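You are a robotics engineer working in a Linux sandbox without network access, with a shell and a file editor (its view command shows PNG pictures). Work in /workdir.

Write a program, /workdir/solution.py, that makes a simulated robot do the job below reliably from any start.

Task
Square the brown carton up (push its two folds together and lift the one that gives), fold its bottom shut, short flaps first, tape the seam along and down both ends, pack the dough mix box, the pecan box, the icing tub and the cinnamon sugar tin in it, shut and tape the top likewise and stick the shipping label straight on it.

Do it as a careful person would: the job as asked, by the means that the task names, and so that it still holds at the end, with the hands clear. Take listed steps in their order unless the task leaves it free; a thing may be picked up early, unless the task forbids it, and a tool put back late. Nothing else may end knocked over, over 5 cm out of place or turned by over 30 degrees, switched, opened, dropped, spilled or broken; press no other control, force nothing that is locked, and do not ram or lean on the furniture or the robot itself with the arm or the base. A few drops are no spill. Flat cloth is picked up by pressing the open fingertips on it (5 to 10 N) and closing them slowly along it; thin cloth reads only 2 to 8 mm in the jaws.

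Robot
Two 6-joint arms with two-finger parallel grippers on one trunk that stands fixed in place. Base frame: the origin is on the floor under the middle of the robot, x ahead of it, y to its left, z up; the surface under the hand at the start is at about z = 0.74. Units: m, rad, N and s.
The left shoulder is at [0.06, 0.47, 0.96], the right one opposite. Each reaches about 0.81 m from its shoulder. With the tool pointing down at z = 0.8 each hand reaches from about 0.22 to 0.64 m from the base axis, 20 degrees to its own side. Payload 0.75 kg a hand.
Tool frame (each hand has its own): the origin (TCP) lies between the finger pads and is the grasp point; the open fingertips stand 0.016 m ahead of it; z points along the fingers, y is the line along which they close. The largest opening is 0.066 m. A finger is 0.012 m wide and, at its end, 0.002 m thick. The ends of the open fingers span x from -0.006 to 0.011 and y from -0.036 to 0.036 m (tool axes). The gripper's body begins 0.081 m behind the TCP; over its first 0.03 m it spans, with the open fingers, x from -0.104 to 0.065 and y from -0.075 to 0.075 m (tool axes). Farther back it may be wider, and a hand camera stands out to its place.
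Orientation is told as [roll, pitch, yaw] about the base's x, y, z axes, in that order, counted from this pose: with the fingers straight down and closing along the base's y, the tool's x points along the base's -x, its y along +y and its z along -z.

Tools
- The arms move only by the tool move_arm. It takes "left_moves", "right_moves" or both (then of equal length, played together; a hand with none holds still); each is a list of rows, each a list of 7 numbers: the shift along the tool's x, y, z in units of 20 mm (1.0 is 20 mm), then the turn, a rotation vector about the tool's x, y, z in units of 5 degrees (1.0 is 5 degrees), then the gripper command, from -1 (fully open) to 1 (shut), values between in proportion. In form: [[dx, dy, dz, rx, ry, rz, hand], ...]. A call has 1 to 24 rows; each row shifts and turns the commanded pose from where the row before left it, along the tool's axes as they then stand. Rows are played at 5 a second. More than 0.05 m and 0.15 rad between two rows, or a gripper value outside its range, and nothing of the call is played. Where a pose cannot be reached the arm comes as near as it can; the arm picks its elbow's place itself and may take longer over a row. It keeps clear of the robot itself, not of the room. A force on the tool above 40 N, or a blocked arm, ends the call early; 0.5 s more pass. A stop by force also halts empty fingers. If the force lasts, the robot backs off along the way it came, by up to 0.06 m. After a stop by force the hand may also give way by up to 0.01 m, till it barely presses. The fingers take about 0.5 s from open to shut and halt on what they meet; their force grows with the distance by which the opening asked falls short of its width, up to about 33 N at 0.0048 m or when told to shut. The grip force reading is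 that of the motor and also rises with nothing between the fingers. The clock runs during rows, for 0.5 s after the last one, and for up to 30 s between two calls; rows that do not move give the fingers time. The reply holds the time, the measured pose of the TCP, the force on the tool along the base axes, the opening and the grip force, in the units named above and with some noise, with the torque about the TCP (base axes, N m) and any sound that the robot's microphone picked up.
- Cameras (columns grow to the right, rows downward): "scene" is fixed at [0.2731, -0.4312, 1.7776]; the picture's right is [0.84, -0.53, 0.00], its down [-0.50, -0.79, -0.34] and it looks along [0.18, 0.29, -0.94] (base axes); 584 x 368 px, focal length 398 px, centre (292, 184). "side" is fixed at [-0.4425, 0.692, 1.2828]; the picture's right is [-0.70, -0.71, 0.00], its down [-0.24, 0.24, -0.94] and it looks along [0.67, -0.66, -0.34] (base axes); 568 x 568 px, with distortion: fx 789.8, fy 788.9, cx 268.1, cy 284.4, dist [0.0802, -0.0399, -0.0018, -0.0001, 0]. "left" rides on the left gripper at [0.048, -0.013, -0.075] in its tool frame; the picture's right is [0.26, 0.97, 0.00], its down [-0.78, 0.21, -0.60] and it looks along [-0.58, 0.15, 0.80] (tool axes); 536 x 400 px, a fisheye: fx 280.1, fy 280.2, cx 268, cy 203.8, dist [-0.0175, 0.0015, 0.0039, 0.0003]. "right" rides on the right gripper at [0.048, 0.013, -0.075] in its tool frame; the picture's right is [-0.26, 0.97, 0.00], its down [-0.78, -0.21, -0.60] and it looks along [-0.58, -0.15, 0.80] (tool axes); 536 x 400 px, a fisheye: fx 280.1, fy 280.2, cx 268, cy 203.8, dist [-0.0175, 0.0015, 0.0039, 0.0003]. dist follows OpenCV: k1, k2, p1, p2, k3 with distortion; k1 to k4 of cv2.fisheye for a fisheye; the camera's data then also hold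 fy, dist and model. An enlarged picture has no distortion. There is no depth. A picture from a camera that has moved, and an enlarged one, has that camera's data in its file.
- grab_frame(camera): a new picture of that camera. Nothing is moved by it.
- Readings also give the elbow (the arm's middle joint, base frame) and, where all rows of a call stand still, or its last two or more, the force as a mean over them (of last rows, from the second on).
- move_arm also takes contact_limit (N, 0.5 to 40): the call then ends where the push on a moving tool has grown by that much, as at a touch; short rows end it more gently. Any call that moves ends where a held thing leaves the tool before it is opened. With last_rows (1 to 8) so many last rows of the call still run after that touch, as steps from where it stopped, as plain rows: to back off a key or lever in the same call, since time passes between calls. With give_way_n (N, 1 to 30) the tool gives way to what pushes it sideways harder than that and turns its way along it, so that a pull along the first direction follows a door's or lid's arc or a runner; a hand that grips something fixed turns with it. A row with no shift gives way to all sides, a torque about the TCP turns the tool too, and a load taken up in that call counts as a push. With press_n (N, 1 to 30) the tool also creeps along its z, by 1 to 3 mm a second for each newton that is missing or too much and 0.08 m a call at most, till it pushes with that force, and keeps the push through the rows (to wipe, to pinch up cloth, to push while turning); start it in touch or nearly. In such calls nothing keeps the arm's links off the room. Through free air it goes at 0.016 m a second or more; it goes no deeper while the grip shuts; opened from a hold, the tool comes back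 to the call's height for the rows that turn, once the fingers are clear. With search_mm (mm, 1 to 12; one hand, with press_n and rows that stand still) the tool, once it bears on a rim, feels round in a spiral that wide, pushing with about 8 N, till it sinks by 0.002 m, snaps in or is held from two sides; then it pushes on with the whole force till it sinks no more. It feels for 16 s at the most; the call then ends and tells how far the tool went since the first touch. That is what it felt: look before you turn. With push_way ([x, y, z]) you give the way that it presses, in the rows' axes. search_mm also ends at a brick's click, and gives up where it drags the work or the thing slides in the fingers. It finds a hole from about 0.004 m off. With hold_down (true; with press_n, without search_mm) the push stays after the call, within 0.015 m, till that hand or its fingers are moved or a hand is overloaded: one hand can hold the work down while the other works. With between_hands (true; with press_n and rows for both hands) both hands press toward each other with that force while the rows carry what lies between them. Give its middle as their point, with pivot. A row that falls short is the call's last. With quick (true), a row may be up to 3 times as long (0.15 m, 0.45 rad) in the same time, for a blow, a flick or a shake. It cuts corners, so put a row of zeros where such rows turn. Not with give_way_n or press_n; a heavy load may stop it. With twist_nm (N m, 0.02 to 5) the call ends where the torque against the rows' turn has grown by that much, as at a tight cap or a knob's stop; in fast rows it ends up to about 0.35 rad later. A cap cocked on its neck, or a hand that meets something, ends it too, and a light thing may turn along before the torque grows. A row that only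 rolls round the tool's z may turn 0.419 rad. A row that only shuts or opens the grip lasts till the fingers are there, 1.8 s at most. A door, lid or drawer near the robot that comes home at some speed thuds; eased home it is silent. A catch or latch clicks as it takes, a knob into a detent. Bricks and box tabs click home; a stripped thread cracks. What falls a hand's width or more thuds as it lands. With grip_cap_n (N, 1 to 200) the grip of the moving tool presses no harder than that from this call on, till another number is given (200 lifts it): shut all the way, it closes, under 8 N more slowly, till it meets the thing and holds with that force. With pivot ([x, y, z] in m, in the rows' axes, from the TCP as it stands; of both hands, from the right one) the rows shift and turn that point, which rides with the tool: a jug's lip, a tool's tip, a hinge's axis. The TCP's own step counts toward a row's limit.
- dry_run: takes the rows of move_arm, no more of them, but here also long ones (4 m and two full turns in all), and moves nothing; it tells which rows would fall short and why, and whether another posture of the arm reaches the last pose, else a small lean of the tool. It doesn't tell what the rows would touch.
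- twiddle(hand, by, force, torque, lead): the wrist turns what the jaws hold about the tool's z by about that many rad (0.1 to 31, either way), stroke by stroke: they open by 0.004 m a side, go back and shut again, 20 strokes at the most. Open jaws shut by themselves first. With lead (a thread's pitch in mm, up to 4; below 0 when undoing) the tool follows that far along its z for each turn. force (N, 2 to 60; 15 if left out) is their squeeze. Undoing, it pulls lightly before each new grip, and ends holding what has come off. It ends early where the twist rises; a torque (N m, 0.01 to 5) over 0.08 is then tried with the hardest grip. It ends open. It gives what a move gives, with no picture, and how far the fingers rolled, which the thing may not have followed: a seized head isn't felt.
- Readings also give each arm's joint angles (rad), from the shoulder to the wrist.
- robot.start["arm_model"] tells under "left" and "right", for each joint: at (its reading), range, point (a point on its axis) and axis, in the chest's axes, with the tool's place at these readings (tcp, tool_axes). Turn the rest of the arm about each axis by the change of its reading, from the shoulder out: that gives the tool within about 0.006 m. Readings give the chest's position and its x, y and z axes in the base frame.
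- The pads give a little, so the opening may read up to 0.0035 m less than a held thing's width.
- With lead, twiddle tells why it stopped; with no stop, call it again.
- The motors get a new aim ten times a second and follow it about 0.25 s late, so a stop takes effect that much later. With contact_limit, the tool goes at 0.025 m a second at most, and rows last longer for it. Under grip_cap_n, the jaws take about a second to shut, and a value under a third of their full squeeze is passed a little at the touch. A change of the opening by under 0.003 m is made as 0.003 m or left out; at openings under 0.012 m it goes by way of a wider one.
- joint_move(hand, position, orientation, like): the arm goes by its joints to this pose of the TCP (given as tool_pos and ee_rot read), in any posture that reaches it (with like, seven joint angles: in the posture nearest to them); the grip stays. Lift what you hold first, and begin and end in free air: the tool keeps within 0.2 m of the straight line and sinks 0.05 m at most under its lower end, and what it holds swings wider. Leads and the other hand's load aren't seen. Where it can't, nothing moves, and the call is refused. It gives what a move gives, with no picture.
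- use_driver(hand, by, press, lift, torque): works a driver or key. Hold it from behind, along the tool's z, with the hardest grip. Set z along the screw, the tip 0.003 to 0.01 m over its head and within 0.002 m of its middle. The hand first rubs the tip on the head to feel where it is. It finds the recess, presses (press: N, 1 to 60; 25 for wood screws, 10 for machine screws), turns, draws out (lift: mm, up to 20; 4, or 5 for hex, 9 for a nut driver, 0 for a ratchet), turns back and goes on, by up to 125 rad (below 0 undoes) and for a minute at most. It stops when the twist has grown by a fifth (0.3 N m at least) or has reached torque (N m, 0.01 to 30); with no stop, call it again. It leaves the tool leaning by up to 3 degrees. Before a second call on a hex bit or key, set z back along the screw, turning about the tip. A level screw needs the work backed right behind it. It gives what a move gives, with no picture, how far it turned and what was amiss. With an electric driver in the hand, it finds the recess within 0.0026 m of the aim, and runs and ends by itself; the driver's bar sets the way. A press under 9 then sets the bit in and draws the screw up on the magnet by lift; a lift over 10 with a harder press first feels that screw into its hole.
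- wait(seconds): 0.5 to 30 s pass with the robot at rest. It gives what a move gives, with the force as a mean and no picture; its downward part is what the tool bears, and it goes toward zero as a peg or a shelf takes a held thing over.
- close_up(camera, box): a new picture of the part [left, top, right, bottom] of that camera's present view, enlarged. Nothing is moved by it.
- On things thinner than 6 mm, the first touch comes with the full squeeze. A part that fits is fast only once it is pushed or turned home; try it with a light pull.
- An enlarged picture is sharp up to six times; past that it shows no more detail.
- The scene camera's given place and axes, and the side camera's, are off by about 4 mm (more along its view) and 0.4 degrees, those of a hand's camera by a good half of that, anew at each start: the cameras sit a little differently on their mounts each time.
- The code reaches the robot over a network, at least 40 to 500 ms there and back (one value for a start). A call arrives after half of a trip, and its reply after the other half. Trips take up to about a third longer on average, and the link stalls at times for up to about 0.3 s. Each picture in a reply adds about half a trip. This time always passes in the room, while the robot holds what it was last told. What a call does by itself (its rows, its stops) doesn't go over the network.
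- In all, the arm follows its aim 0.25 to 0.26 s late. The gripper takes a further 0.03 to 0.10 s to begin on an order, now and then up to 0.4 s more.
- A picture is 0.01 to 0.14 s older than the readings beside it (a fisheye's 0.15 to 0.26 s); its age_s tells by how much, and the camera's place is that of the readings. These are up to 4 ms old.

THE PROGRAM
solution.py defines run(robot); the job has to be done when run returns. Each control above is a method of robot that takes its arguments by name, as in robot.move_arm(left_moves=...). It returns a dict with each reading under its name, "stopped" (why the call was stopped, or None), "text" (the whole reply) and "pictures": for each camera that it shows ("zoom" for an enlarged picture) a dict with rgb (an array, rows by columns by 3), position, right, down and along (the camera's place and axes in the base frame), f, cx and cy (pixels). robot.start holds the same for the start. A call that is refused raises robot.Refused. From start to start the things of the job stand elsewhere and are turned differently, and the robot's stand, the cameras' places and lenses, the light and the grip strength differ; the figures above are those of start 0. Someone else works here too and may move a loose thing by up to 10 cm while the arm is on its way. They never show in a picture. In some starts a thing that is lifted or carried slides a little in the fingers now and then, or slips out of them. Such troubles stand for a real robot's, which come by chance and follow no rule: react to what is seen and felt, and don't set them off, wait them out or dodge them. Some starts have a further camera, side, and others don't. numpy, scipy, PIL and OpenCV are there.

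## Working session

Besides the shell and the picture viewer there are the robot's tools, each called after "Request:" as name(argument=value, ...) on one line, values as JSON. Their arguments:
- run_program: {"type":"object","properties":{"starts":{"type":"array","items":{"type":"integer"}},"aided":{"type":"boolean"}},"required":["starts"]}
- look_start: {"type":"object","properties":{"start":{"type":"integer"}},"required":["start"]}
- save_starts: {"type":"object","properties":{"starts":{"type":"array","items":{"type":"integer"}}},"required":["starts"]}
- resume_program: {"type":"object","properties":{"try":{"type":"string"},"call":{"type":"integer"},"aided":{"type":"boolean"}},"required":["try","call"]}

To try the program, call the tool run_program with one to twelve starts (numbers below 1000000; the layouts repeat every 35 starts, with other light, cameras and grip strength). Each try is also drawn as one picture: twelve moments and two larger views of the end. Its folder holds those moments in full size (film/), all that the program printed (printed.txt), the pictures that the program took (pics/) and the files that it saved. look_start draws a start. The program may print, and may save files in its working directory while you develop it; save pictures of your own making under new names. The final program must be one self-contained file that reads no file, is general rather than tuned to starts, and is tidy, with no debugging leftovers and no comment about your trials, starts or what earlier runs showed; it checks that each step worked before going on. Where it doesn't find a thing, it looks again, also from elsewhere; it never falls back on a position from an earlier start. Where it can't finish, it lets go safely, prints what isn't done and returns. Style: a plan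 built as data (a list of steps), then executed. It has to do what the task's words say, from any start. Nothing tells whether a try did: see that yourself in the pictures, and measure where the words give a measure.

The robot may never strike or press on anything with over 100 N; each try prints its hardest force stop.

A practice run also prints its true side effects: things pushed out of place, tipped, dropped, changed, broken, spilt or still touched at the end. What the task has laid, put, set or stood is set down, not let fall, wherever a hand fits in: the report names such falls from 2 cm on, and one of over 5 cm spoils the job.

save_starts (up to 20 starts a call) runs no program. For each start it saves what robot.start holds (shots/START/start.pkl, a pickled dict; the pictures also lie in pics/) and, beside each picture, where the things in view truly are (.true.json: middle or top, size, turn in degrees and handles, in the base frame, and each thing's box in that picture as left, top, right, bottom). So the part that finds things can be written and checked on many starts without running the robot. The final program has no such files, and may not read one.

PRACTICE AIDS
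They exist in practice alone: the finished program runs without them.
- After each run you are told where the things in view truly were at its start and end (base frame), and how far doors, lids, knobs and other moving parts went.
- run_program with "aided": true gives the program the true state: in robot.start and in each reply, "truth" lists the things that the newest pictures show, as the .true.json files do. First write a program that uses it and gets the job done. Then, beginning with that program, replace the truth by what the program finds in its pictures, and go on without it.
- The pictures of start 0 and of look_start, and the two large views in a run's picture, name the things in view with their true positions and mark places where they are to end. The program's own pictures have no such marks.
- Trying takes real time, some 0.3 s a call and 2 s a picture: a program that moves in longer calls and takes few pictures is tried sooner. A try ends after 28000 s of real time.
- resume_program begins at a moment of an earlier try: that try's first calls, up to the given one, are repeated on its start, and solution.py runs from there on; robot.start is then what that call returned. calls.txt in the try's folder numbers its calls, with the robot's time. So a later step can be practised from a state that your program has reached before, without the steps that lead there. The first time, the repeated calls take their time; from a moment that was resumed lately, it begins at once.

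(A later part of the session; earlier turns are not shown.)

View /workdir/tmp/a.png

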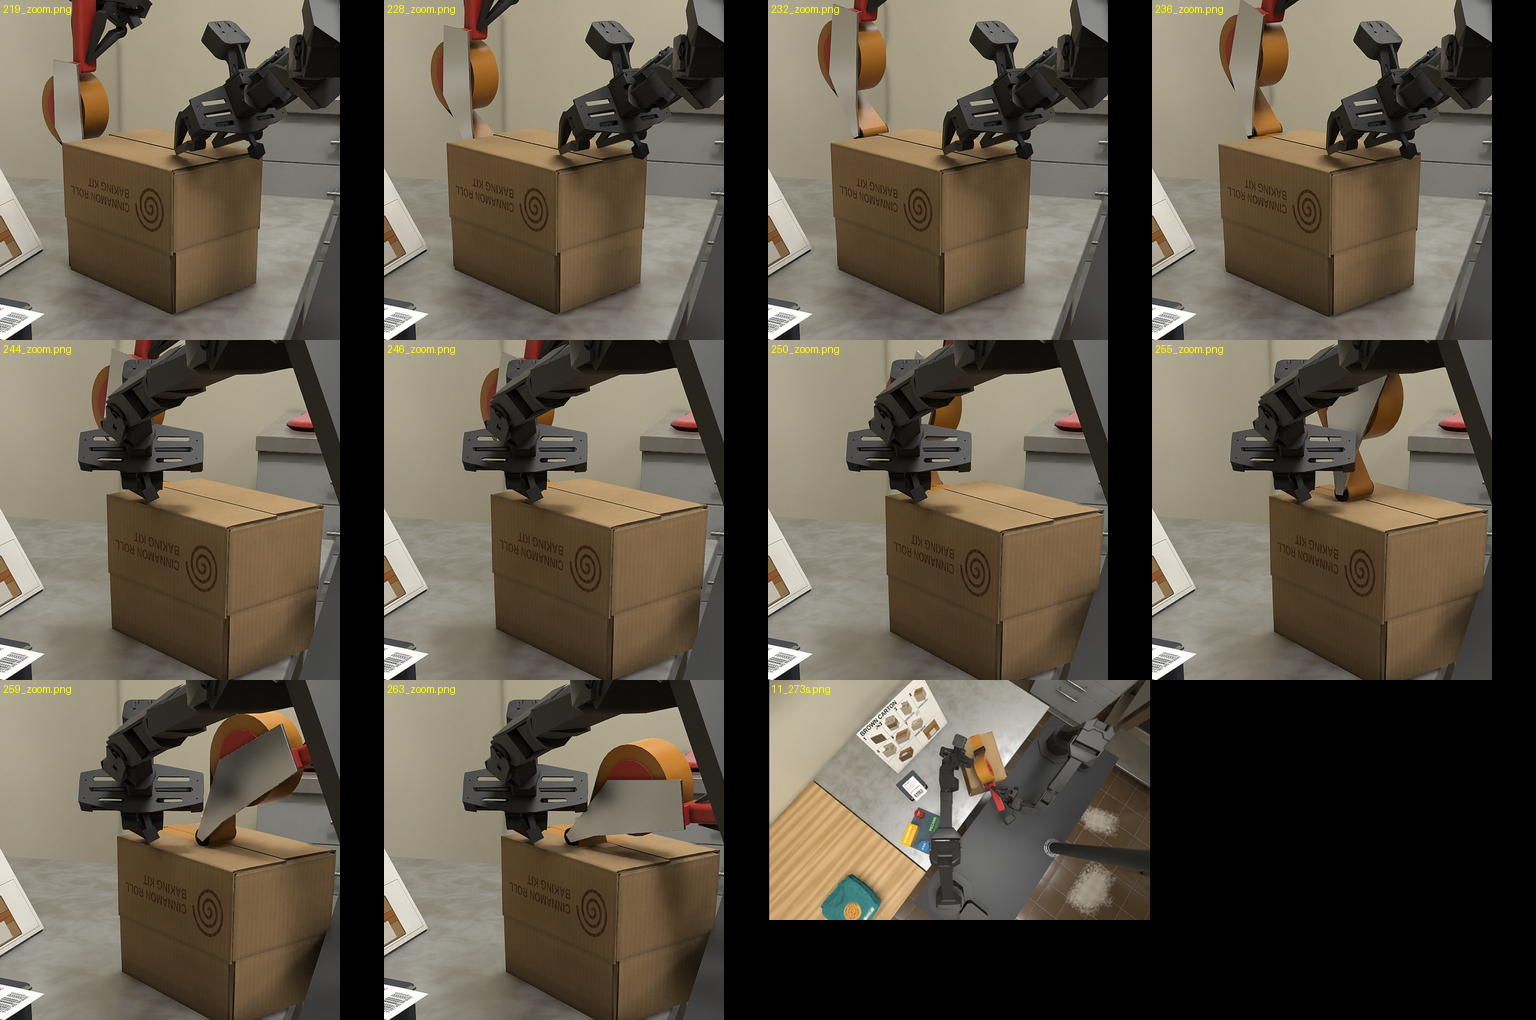

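```bash
cd /workdir && wc -l src/*.py && cat src/a_geom.py
```

```text
  166 src/a_geom.py
  164 src/b_arms.py
  143 src/c_room.py
   42 src/d_carton.py
   93 src/dev.py
  271 src/f_steps.py
    5 src/z_try.py
  884 total
import itertools

import numpy as np
import cv2
from scipy.spatial.transform import Rotation
from scipy.optimize import least_squares

DEG = np.pi / 180
UP = np.array([0.0, 0.0, 1.0])
JOINTS = [0, 1, 3, 4, 5, 6]
TOOL_DOWN = np.diag([-1.0, 1.0, -1.0])


def vec(*a):
    return np.array(a, float)


def unit(v):
    v = np.asarray(v, float)
    return v / np.linalg.norm(v)


def turn(axis, degrees):
    return Rotation.from_rotvec(unit(axis) * degrees * DEG).as_matrix()


def rotvec(R):
    return Rotation.from_matrix(R).as_rotvec()


def rotmat(v):
    return Rotation.from_rotvec(v).as_matrix()


def frame(z, y=None, x=None):
    """Tool axes with the fingers along z, and y (or x) as near the given direction as may be."""
    z = unit(z)
    if y is not None:
        y = unit(y - z * np.dot(y, z))
        x = np.cross(y, z)
    else:
        x = unit(x - z * np.dot(x, z))
        y = np.cross(z, x)
    return np.column_stack([x, y, z])


def heading(degrees):
    return vec(np.cos(degrees * DEG), np.sin(degrees * DEG), 0)


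def bearing(v):
    return np.arctan2(v[1], v[0]) / DEG


def leaning(toward, degrees):
    """The direction of fingers that point down while the wrist leans toward a side."""
    return -UP * np.cos(degrees * DEG) - toward * np.sin(degrees * DEG)


def choices(*axes):
    """All combinations of values, each led by its cost; an axis lists its values in the order of preference."""
    return [(0.06 * sum(picks), *(axis[k] for axis, k in zip(axes, picks)))
            for picks in itertools.product(*(range(len(axis)) for axis in axes))]


class Chain:
    """Closed-form kinematics of one arm, with its sizes taken from the robot's arm model."""

    def __init__(self, model, chest):
        at, limits = np.array(model['at'])[JOINTS], np.array(model['range'])[JOINTS]
        points, axes = np.array(model['point'])[JOINTS] + chest, np.array(model['axis'])[JOINTS]
        self.shoulder, elbow, wrist = points[1], points[2], points[4]
        self.upper = np.linalg.norm(elbow - self.shoulder)
        self.fore = np.linalg.norm(wrist - elbow)
        self.palm = np.linalg.norm(np.array(model['tcp']) + chest - wrist)
        self.crook = np.arccos((elbow - self.shoulder)[2] / self.upper) * np.sign(
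            np.dot(elbow - self.shoulder, np.cross(axes[1], UP))) - at[1]
        self.sign = np.sign(vec(axes[0][2], 1, 1, np.dot(axes[3], wrist - elbow), 1,
                                np.dot(axes[5], model['tool_axes'][2])))
        self.low, self.high = limits.T

    def forward(self, q):
        """Tool position and axes, wrist and elbow for (an array of) joint angles."""
        a = np.asarray(q, float) * self.sign

        def link(pitch):
            return np.stack([np.cos(a[..., 0]) * np.sin(pitch), np.sin(a[..., 0]) * np.sin(pitch), np.cos(pitch)], -1)

        elbow = self.shoulder + self.upper * link(a[..., 1] + self.crook)
        wrist = elbow + self.fore * link(a[..., 1] + a[..., 2])
        R = (Rotation.from_euler('ZY', np.stack([a[..., 0], a[..., 1] + a[..., 2]], -1))
             * Rotation.from_euler('ZYZ', a[..., 3:])).as_matrix()
        return wrist + self.palm * R[..., 2], R, wrist, elbow

    def inverse(self, p, R, flipped=False):
        """Joint angles for (arrays of) poses, and the room they leave to the ends of the reach and the joints."""
        p, R = np.asarray(p, float), np.asarray(R, float)
        w = p - self.palm * R[..., 2] - self.shoulder
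        out, span = np.hypot(w[..., 0], w[..., 1]), np.linalg.norm(w, axis=-1)
        knee = np.arccos(np.clip((span ** 2 - self.upper ** 2 - self.fore ** 2) / (2 * self.upper * self.fore), -1, 1))
        lean = np.arctan2(out, w[..., 2]) - np.arctan2(self.fore * np.sin(knee), self.upper + self.fore * np.cos(knee))
        head = np.arctan2(w[..., 1], w[..., 0])
        M = np.swapaxes(Rotation.from_euler('ZY', np.stack([head, lean + knee], -1)).as_matrix(), -1, -2) @ R
        s = -1.0 if flipped else 1.0
        q = self.sign * np.stack([head, lean - self.crook, knee + self.crook,
                                  np.arctan2(s * M[..., 1, 2], s * M[..., 0, 2]),
                                  s * np.arccos(np.clip(M[..., 2, 2], -1, 1)),
                                  np.arctan2(s * M[..., 2, 1], -s * M[..., 2, 0])], -1)
        room = np.minimum(q - self.low, self.high - q).min(-1)
        return q, np.minimum(room, 15 * (self.upper + self.fore - span))

    def jacobian(self, q):
        """How the tool's position changes with each joint angle."""
        p = self.forward(q + 1e-5 * np.eye(7, 6, -1))[0]
        return (p[1:] - p[0]).T / 1e-5

    def nearest(self, p, R, near):
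        """The joint angles for one pose that lie nearest to given ones."""
        return min((self.inverse(p, R, f) for f in (False, True)), key=lambda s: np.abs(s[0] - near).sum())


class View:
    """A picture with its camera."""

    def __init__(self, pic):
        self.rgb = np.asarray(pic['rgb'], np.uint8) if 'rgb' in pic else None
        self.p = np.array(pic['position'], float)
        u, _, vt = np.linalg.svd(np.column_stack([pic['right'], pic['down'], pic['along']]))
        self.R = u @ vt
        self.f = vec(pic['f'], pic.get('fy', pic['f']))
        self.c = vec(pic['cx'], pic['cy'])
        self.fish = pic.get('model') == 'fisheye'
        self.k = np.array(pic.get('dist', [0] * 5), float)

    def bend(self, a):
        k = self.k
        return a * (1 + k[0] * a ** 2 + k[1] * a ** 4 + k[2] * a ** 6 + k[3] * a ** 8)

    def project(self, P):
        c = (np.asarray(P, float) - self.p) @ self.R
        if self.fish:
            r = np.hypot(c[..., 0], c[..., 1]) + 1e-12
            xy = c[..., :2] * (self.bend(np.minimum(np.arctan2(r, c[..., 2]), 1.7)) / r)[..., None]
        else:
            xy = c[..., :2] / np.maximum(c[..., 2:], 1e-6)
            r2 = (xy ** 2).sum(-1, keepdims=True)
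            xy = xy * (1 + self.k[0] * r2 + self.k[1] * r2 ** 2)
        return xy * self.f + self.c - 0.5

    def ray(self, uv):
        xy = (np.asarray(uv, float) + 0.5 - self.c) / self.f
        r = np.linalg.norm(xy, axis=-1, keepdims=True) + 1e-12
        a = r.copy()
        if self.fish:
            for _ in range(5):
                a = a * r / self.bend(a)
            c = np.concatenate([xy / r * np.sin(a), np.cos(a)], -1)
        else:
            for _ in range(5):
                a = r / (1 + self.k[0] * a ** 2 + self.k[1] * a ** 4)
            c = np.concatenate([xy / r * a, np.ones_like(a)], -1)
        return (c / np.linalg.norm(c, axis=-1, keepdims=True)) @ self.R.T

    def on_level(self, uv, z):
        d = self.ray(uv)
        return self.p + d * ((z - self.p[2]) / d[..., 2:])
```

```bash
cd /workdir && cat src/b_arms.py src/c_room.py
```

```text
class Unfinished(Exception):
    """A step could not be completed."""


OPEN, SHUT = -1.0, 1.0
NO_PUSH, NO_LOAD = np.zeros(3), np.zeros((0, 4))
TIP = vec(0.004, 0, 0.016)
STIFFNESS = vec(68, 900, 900, 100, 400, 40)
STICTION = vec(2, 0, 7, 4, 4.5, 2.5) / 1000, vec(0, 27, 0, 0, 0, 0) / 1000
SAG = vec(0, 4, 7, 0, 0, 0) / 1000, vec(0, 30, 0, 0, 0, 0) / 1000


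def jaw(width):
    """The gripper command for an opening."""
    return float(np.clip(1 - 2 * width / 0.066, -1, 1))


class Pose:
    """A wanted place and axes of a tool, with its grip (None: as it is) and the force it is to exert."""

    def __init__(self, p, R, grip=None, push=NO_PUSH):
        self.p, self.R, self.grip, self.push = np.array(p, float), np.array(R, float), grip, np.array(push, float)

    def but(self, shift=0.0, **changes):
        return Pose(**{**vars(self), 'p': self.p + shift, **changes})

    def toward(self, other, part):
        return Pose(self.p + (other.p - self.p) * part, self.R @ rotmat(rotvec(self.R.T @ other.R) * part),
                    self.grip if other.grip is None else other.grip, self.push + (other.push - self.push) * part)


def holding(point, R, grip=None, push=NO_PUSH, offset=TIP):
    """The pose that brings the fingertips, or another point given in the tool's frame, to a point of the room."""
    return Pose(point - R @ offset, R, grip, push)


class Hand:
    """One arm: its readings, the pose it is meant to have, and the command that makes up for its soft joints."""

    def __init__(self, name, start):
        self.name, self.side, self.load = name, 1 if name == 'left' else -1, NO_LOAD
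        self.chain = Chain(start['arm_model'][name], np.array(start['chest position']))
        self.read(start)
        self.goal, self.goal_q = Pose(self.p, self.R, OPEN), self.q
        self.aim_p, self.aim_R = self.p, TOOL_DOWN
        self.way, self.trim = np.zeros(6), np.zeros(6)

    def read(self, reply):
        n = self.name
        self.p = np.array(reply[n + '_tool_pos'])
        self.R = Rotation.from_euler('xyz', reply[n + '_ee_rot']).as_matrix() @ TOOL_DOWN
        self.q = self.chain.nearest(self.p, self.R, np.array(reply[n + '_joint angles'])[JOINTS])[0]
        self.force = np.array(reply[n + '_ft_force'])
        self.width = reply[n + '_gripper_width']

    def halted(self):
        self.aim_p, self.aim_R = self.p, self.R
        self.goal, self.goal_q = Pose(self.p, self.R, self.goal.grip), self.q

    def command(self, pose, q):
        """The joint angles to ask for, so that the arm comes to rest in a pose."""
        change = q - self.goal_q
        self.way = np.clip(self.way + change / 0.002, -1, 1)
        self.trim *= np.exp(-np.abs(change).max() / 0.5)
        self.goal, self.goal_q = pose, q
        strain = self.chain.jacobian(q).T @ pose.push / STIFFNESS
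        out = np.linalg.norm((pose.p - 0.15 * pose.R[:, 2] - self.chain.shoulder)[:2])
        return q + (STICTION[0] + STICTION[1] * out) * self.way - SAG[0] - SAG[1] * out + self.trim + strain

    def row(self, pose):
        """The row of move_arm that leads on to a pose."""
        p, R, _, _ = self.chain.forward(self.command(pose, self.chain.nearest(pose.p, pose.R, self.goal_q)[0]))
        shift, twist = self.aim_R.T @ (p - self.aim_p), rotvec(self.aim_R.T @ R)
        part = 1 / max(1, np.linalg.norm(shift) / 0.049, np.linalg.norm(twist) / 0.148)
        self.aim_p, self.aim_R = self.aim_p + self.aim_R @ shift * part, self.aim_R @ rotmat(twist * part)
        return [float(v) for v in (*shift * part / 0.02, *twist * part / (5 * DEG), pose.grip)]

    def correct(self):
        """Take the present lag of the joints into the next commands."""
        lag = self.goal_q - self.q
        self.way = np.where(np.abs(lag) > 0.002, np.sign(lag), self.way)
        self.trim = np.clip(self.trim + lag, -0.06, 0.06)


class Arms:
    """Moves the hands through poses given in the base frame."""

    def __init__(self, robot):
        self.robot = robot
        self.left, self.right = self.hands = Hand('left', robot.start), Hand('right', robot.start)
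        self.reply, self.heard = robot.start, ''

    def take(self, reply):
        self.reply = reply
        self.heard += ' '.join(line for line in reply['text'].split('\n') if line.startswith('heard'))
        for hand in self.hands:
            hand.read(reply)
        return reply['stopped'] or ('out of reach' if 'out of reach' in reply['text'] else None)

    def play(self, paths, **options):
        """Play equally long lists of poses, one pose a row. Returns why it was stopped, if it was."""
        for first in range(0, len(next(iter(paths.values()))), 24):
            rows = {hand.name + '_moves': [hand.row(pose) for pose in path[first:first + 24]]
                    for hand, path in paths.items()}
            stopped = self.take(self.robot.move_arm(**rows, **options))
            if stopped:
                for hand in self.hands:
                    hand.halted()
                return stopped
        return None

    def jump(self, hand, q):
        """Go to a posture by the joints."""
        q = hand.command(Pose(*hand.chain.forward(q)[:2], hand.goal.grip), q)
        hand.aim_p, hand.aim_R, _, _ = hand.chain.forward(q)
        angles = Rotation.from_matrix(hand.aim_R @ TOOL_DOWN.T).as_euler('xyz')
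        self.take(self.robot.joint_move(hand=hand.name, position=hand.aim_p.tolist(), orientation=angles.tolist(),
                                        like=np.insert(q, 2, 0).tolist()))

    def move(self, left=None, right=None, step=0.03, spin=6.0, **options):
        """Go through waypoints on straight lines; both hands pass theirs together."""
        ways = {h: (w if isinstance(w, list) else [w]) for h, w in zip(self.hands, (left, right)) if w is not None}
        paths = {h: [h.goal] for h in ways}
        for k in range(max(len(w) for w in ways.values())):
            legs = {h: (paths[h][-1], w[min(k, len(w) - 1)]) for h, w in ways.items()}
            n = int(np.ceil(max(max(1, np.linalg.norm(b.p - a.p) / step, np.linalg.norm(b.push - a.push) / 4,
                                    np.linalg.norm(rotvec(a.R.T @ b.R)) / (spin * DEG)) for a, b in legs.values())))
            for h, (a, b) in legs.items():
                paths[h] += [a.toward(b, i / n) for i in range(1, n + 1)]
        return self.play({h: path[1:] for h, path in paths.items()}, **options)

    def go(self, hand, way, **options):
        return self.move(**{hand.name: way}, **options)

    def settle(self, *hands, within=0.002):
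        """Bring hands that are in free air onto their poses."""
        for _ in range(3):
            off = [h for h in hands if np.linalg.norm(h.p - h.goal.p) > within]
            if not off:
                return
            for hand in off:
                hand.correct()
            self.play({h: [h.goal] for h in off})

    def feel(self, hand, way, most, stride=0.003):
        """Creep along a direction till the hand comes no farther. Returns how far it got, or None."""
        first, lag = hand.goal, []
        for gone in np.arange(stride, most + stride, stride):
            self.go(hand, first.but(way * gone))
            lag.append((hand.goal.p - hand.p) @ way)
            if lag[-1] - min(lag) > 0.0028:
                gone -= lag[-1] - min(lag)
                self.go(hand, first.but(way * gone))
                return gone
        return None

    def grip(self, hand, value, **options):
        return self.play({hand: [hand.goal.but(grip=value)] * 2}, **options)

    def look(self, camera):
        return View(self.robot.grab_frame(camera=camera)['pictures'][camera])

    def zoom(self, camera, box):
        return View(self.robot.close_up(camera=camera, box=[float(v) for v in box])['pictures']['zoom'])


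TABLE = 0.74
FINGER_BALLS = np.array([(0, 1, 15, 1), (9, 1, 15, 1), (-1, 4, 2, 4), (9, 4, 2, 4), (-4, 7, -12, 7), (9, 7, -12, 7),
                         (-8, 10, -28, 10), (10, 10, -28, 10), (-11, 13, -45, 13), (11, 13, -45, 13),
                         (-11, 13, -66, 13), (11, 13, -66, 13)]) / 1000
BODY_BALLS = np.array([(x, y, -90, 14) for x in (-17, 17) for y in (-62, -37, -12, 12, 37, 62)]
                      + [(52, 17, -82, 17), (-90, 0, -118, 28), (-55, 0, -120, 22)]
                      + [(0, 0, z, 38) for z in (-130, -165, -200)]) / 1000
BODY = 6 + len(BODY_BALLS)


class Block:
    """A box-shaped piece of the room."""

    def __init__(self, centre, size, R=np.eye(3)):
        self.centre, self.half, self.R = np.array(centre, float), np.array(size, float) / 2, R

    def distance(self, points):
        d = np.abs((points - self.centre) @ self.R) - self.half
        return np.linalg.norm(np.maximum(d, 0), axis=-1) + np.minimum(d.max(-1), 0)


def balls(hand, q, width):
    """Centres and radii of balls that fill the forearm, the hand's body, the fingers and the load, in this order."""
    p, R, wrist, elbow = hand.chain.forward(q)
    finger = FINGER_BALLS + vec(0, width / 2, 0, 0)
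    own = np.vstack([BODY_BALLS * vec(1, -hand.side, 1, 1), finger, finger * vec(1, -1, 1, 1), hand.load])
    along = np.linspace(0.15, 1, 6)[:, None]
    centres = np.concatenate([wrist[..., None, :] + along * (elbow - wrist)[..., None, :],
                              p[..., None, :] + own[:, :3] @ np.swapaxes(R, -1, -2)], -2)
    return centres, np.concatenate([np.full(6, 0.04), own[:, 3]])


def route(free, start, goal, low, high):
    """Postures that lead from start to goal by free straight legs, found by growing two trees."""
    chance = np.random.default_rng(1)
    trees = [[start]], [[goal]]
    found = [start, goal] if free(start, goal) else None
    for k in range(1500):
        if found:
            break
        mine, others = trees[k % 2], trees[1 - k % 2]
        aim = np.clip(start + (goal - start) * chance.random() + chance.normal(0, 0.25 + k / 600, 6), low, high)
        base = min(mine, key=lambda way: np.abs(way[-1] - aim).sum())
        aim = base[-1] + (aim - base[-1]) * chance.uniform(0.3, 1)
        if abs(aim[4]) > 0.15 and free(base[-1], aim):
            mine.append(base + [aim])
            meet = min(others, key=lambda way: np.abs(way[-1] - aim).sum())
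            if free(aim, meet[-1]):
                found = (mine[-1] + meet[::-1])[::1 - 2 * (k % 2)]
    if not found:
        return None
    way, k = [], 0
    while k < len(found) - 1:
        k = next(j for j in range(len(found) - 1, k, -1) if j == k + 1 or free(found[k], found[j]))
        way.append(found[k])
    return way


class Way:
    """Poses of one hand that it can go through, with the choice that gave them and their joint angles."""

    def __init__(self, hand, option, poses, q, merit):
        self.hand, self.option, self.poses, self.q, self.merit = hand, option, poses, q, merit


class Mover(Arms):
    """Arms that know the room: they pick ways that they can follow, and travel around things."""

    def __init__(self, robot):
        super().__init__(robot)
        self.room = {'table': [Block((0.7, 0, TABLE - 0.1), (1.1, 3, 0.2))],
                     'stand': [Block((-0.13, 0, 0.73), (0.6, 1.5, 0.2))]}

    def other(self, hand):
        return self.left if hand is self.right else self.right

    def gaps(self, hand, q, width, touch=(), ignore=()):
        """The least gap to the room; the fingers and the load may meet what is to be touched."""
        centres, radii = balls(hand, q, width)
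        base = Block(hand.chain.shoulder - 0.05 * UP, (0.16, 0.16, 0.24))
        gaps = [(base.distance(centres[..., 6:, :]) - radii[6:]).min(-1)]
        for name, blocks in self.room.items():
            n = BODY if name in touch else None
            gaps += [(b.distance(centres[..., :n, :]) - radii[:n]).min(-1) for b in blocks if name not in ignore]
        return np.min(gaps, axis=0)

    def ways(self, hand, make, options, touch=(), ignore=(), width=0.066, gap=0.02):
        """The ways that the hand can follow, best first. Each option is a cost followed by arguments for make."""
        paths = [make(*option[1:]) for option in options]
        p, R = (np.array([[getattr(pose, k) for pose in path] for path in paths]) for k in 'pR')
        found = []
        for flipped in (False, True):
            q, room = hand.chain.inverse(p.reshape(-1, 3), R.reshape(-1, 3, 3), flipped)
            q, room = q.reshape(len(paths), -1, 6), room.reshape(len(paths), -1)
            ease = np.minimum(room - 0.07, np.abs(q[..., 4]) - 0.2).min(1) / 0.2
            smooth = np.abs(np.diff(q, axis=1)).max((1, 2), initial=0) < 1.0
            for k in np.flatnonzero((ease > 0) & smooth):
                clear = self.gaps(hand, q[k], width, touch, ignore).min() / gap
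                cost = options[k][0] + 0.02 * np.abs(q[k, 0] - hand.q).max() + 0.05 * flipped
                if clear > 0:
                    found.append(Way(hand, options[k][1:], paths[k], q[k], min(ease[k], 1) + min(clear, 1) - cost))
        return sorted(found, key=lambda way: -way.merit)

    def choose(self, hand, make, options, **rules):
        found = self.ways(hand, make, options, **rules)
        if not found:
            raise Unfinished('the %s hand has no free way within its reach' % hand.name)
        return found[0]

    def travel(self, hand, goal, ignore=()):
        """Go to a posture by the joints, clear of the room and of the other arm."""
        other = self.other(hand)
        there, sizes = balls(other, other.q, other.width)

        def gaps(q):
            centres, radii = balls(hand, q, hand.width)
            apart = np.linalg.norm(centres[..., None, :] - there, axis=-1) - radii[:, None] - sizes
            return np.minimum(self.gaps(hand, q, hand.width, ignore=ignore), apart.min((-1, -2)) - 0.01)

        ends = np.array([hand.q, goal])
        at_ends = gaps(ends) - 0.004

        def free(a, b):
            q = np.linspace(a, b, 3 + int(np.abs(b - a) @ vec(20, 20, 15, 8, 8, 6)))
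            needed = (at_ends + 0.04 * np.abs(q[:, None] - ends)[..., :3].max(-1)).min(-1)
            return np.all(gaps(q) > np.minimum(needed, 0.035))

        way = route(free, hand.q, goal, hand.chain.low + 0.1, hand.chain.high - 0.1)
        if way is None:
            raise Unfinished('the %s arm finds no free route' % hand.name)
        for a, b in zip([hand.q] + way, way):
            for q in np.linspace(a, b, 2 + int(np.abs(b - a) @ vec(0.6, 0.6, 0.6, 0.3, 0.3, 0.2)))[1:]:
                if abs(q[4]) > 0.12 or np.allclose(q, goal):
                    self.jump(hand, q)

    def enter(self, *ways):
        """Take up the first pose of each way."""
        for way in ways:
            if way.poses[0].grip not in (None, way.hand.goal.grip):
                self.grip(way.hand, way.poses[0].grip)
            self.travel(way.hand, way.q[0])
```

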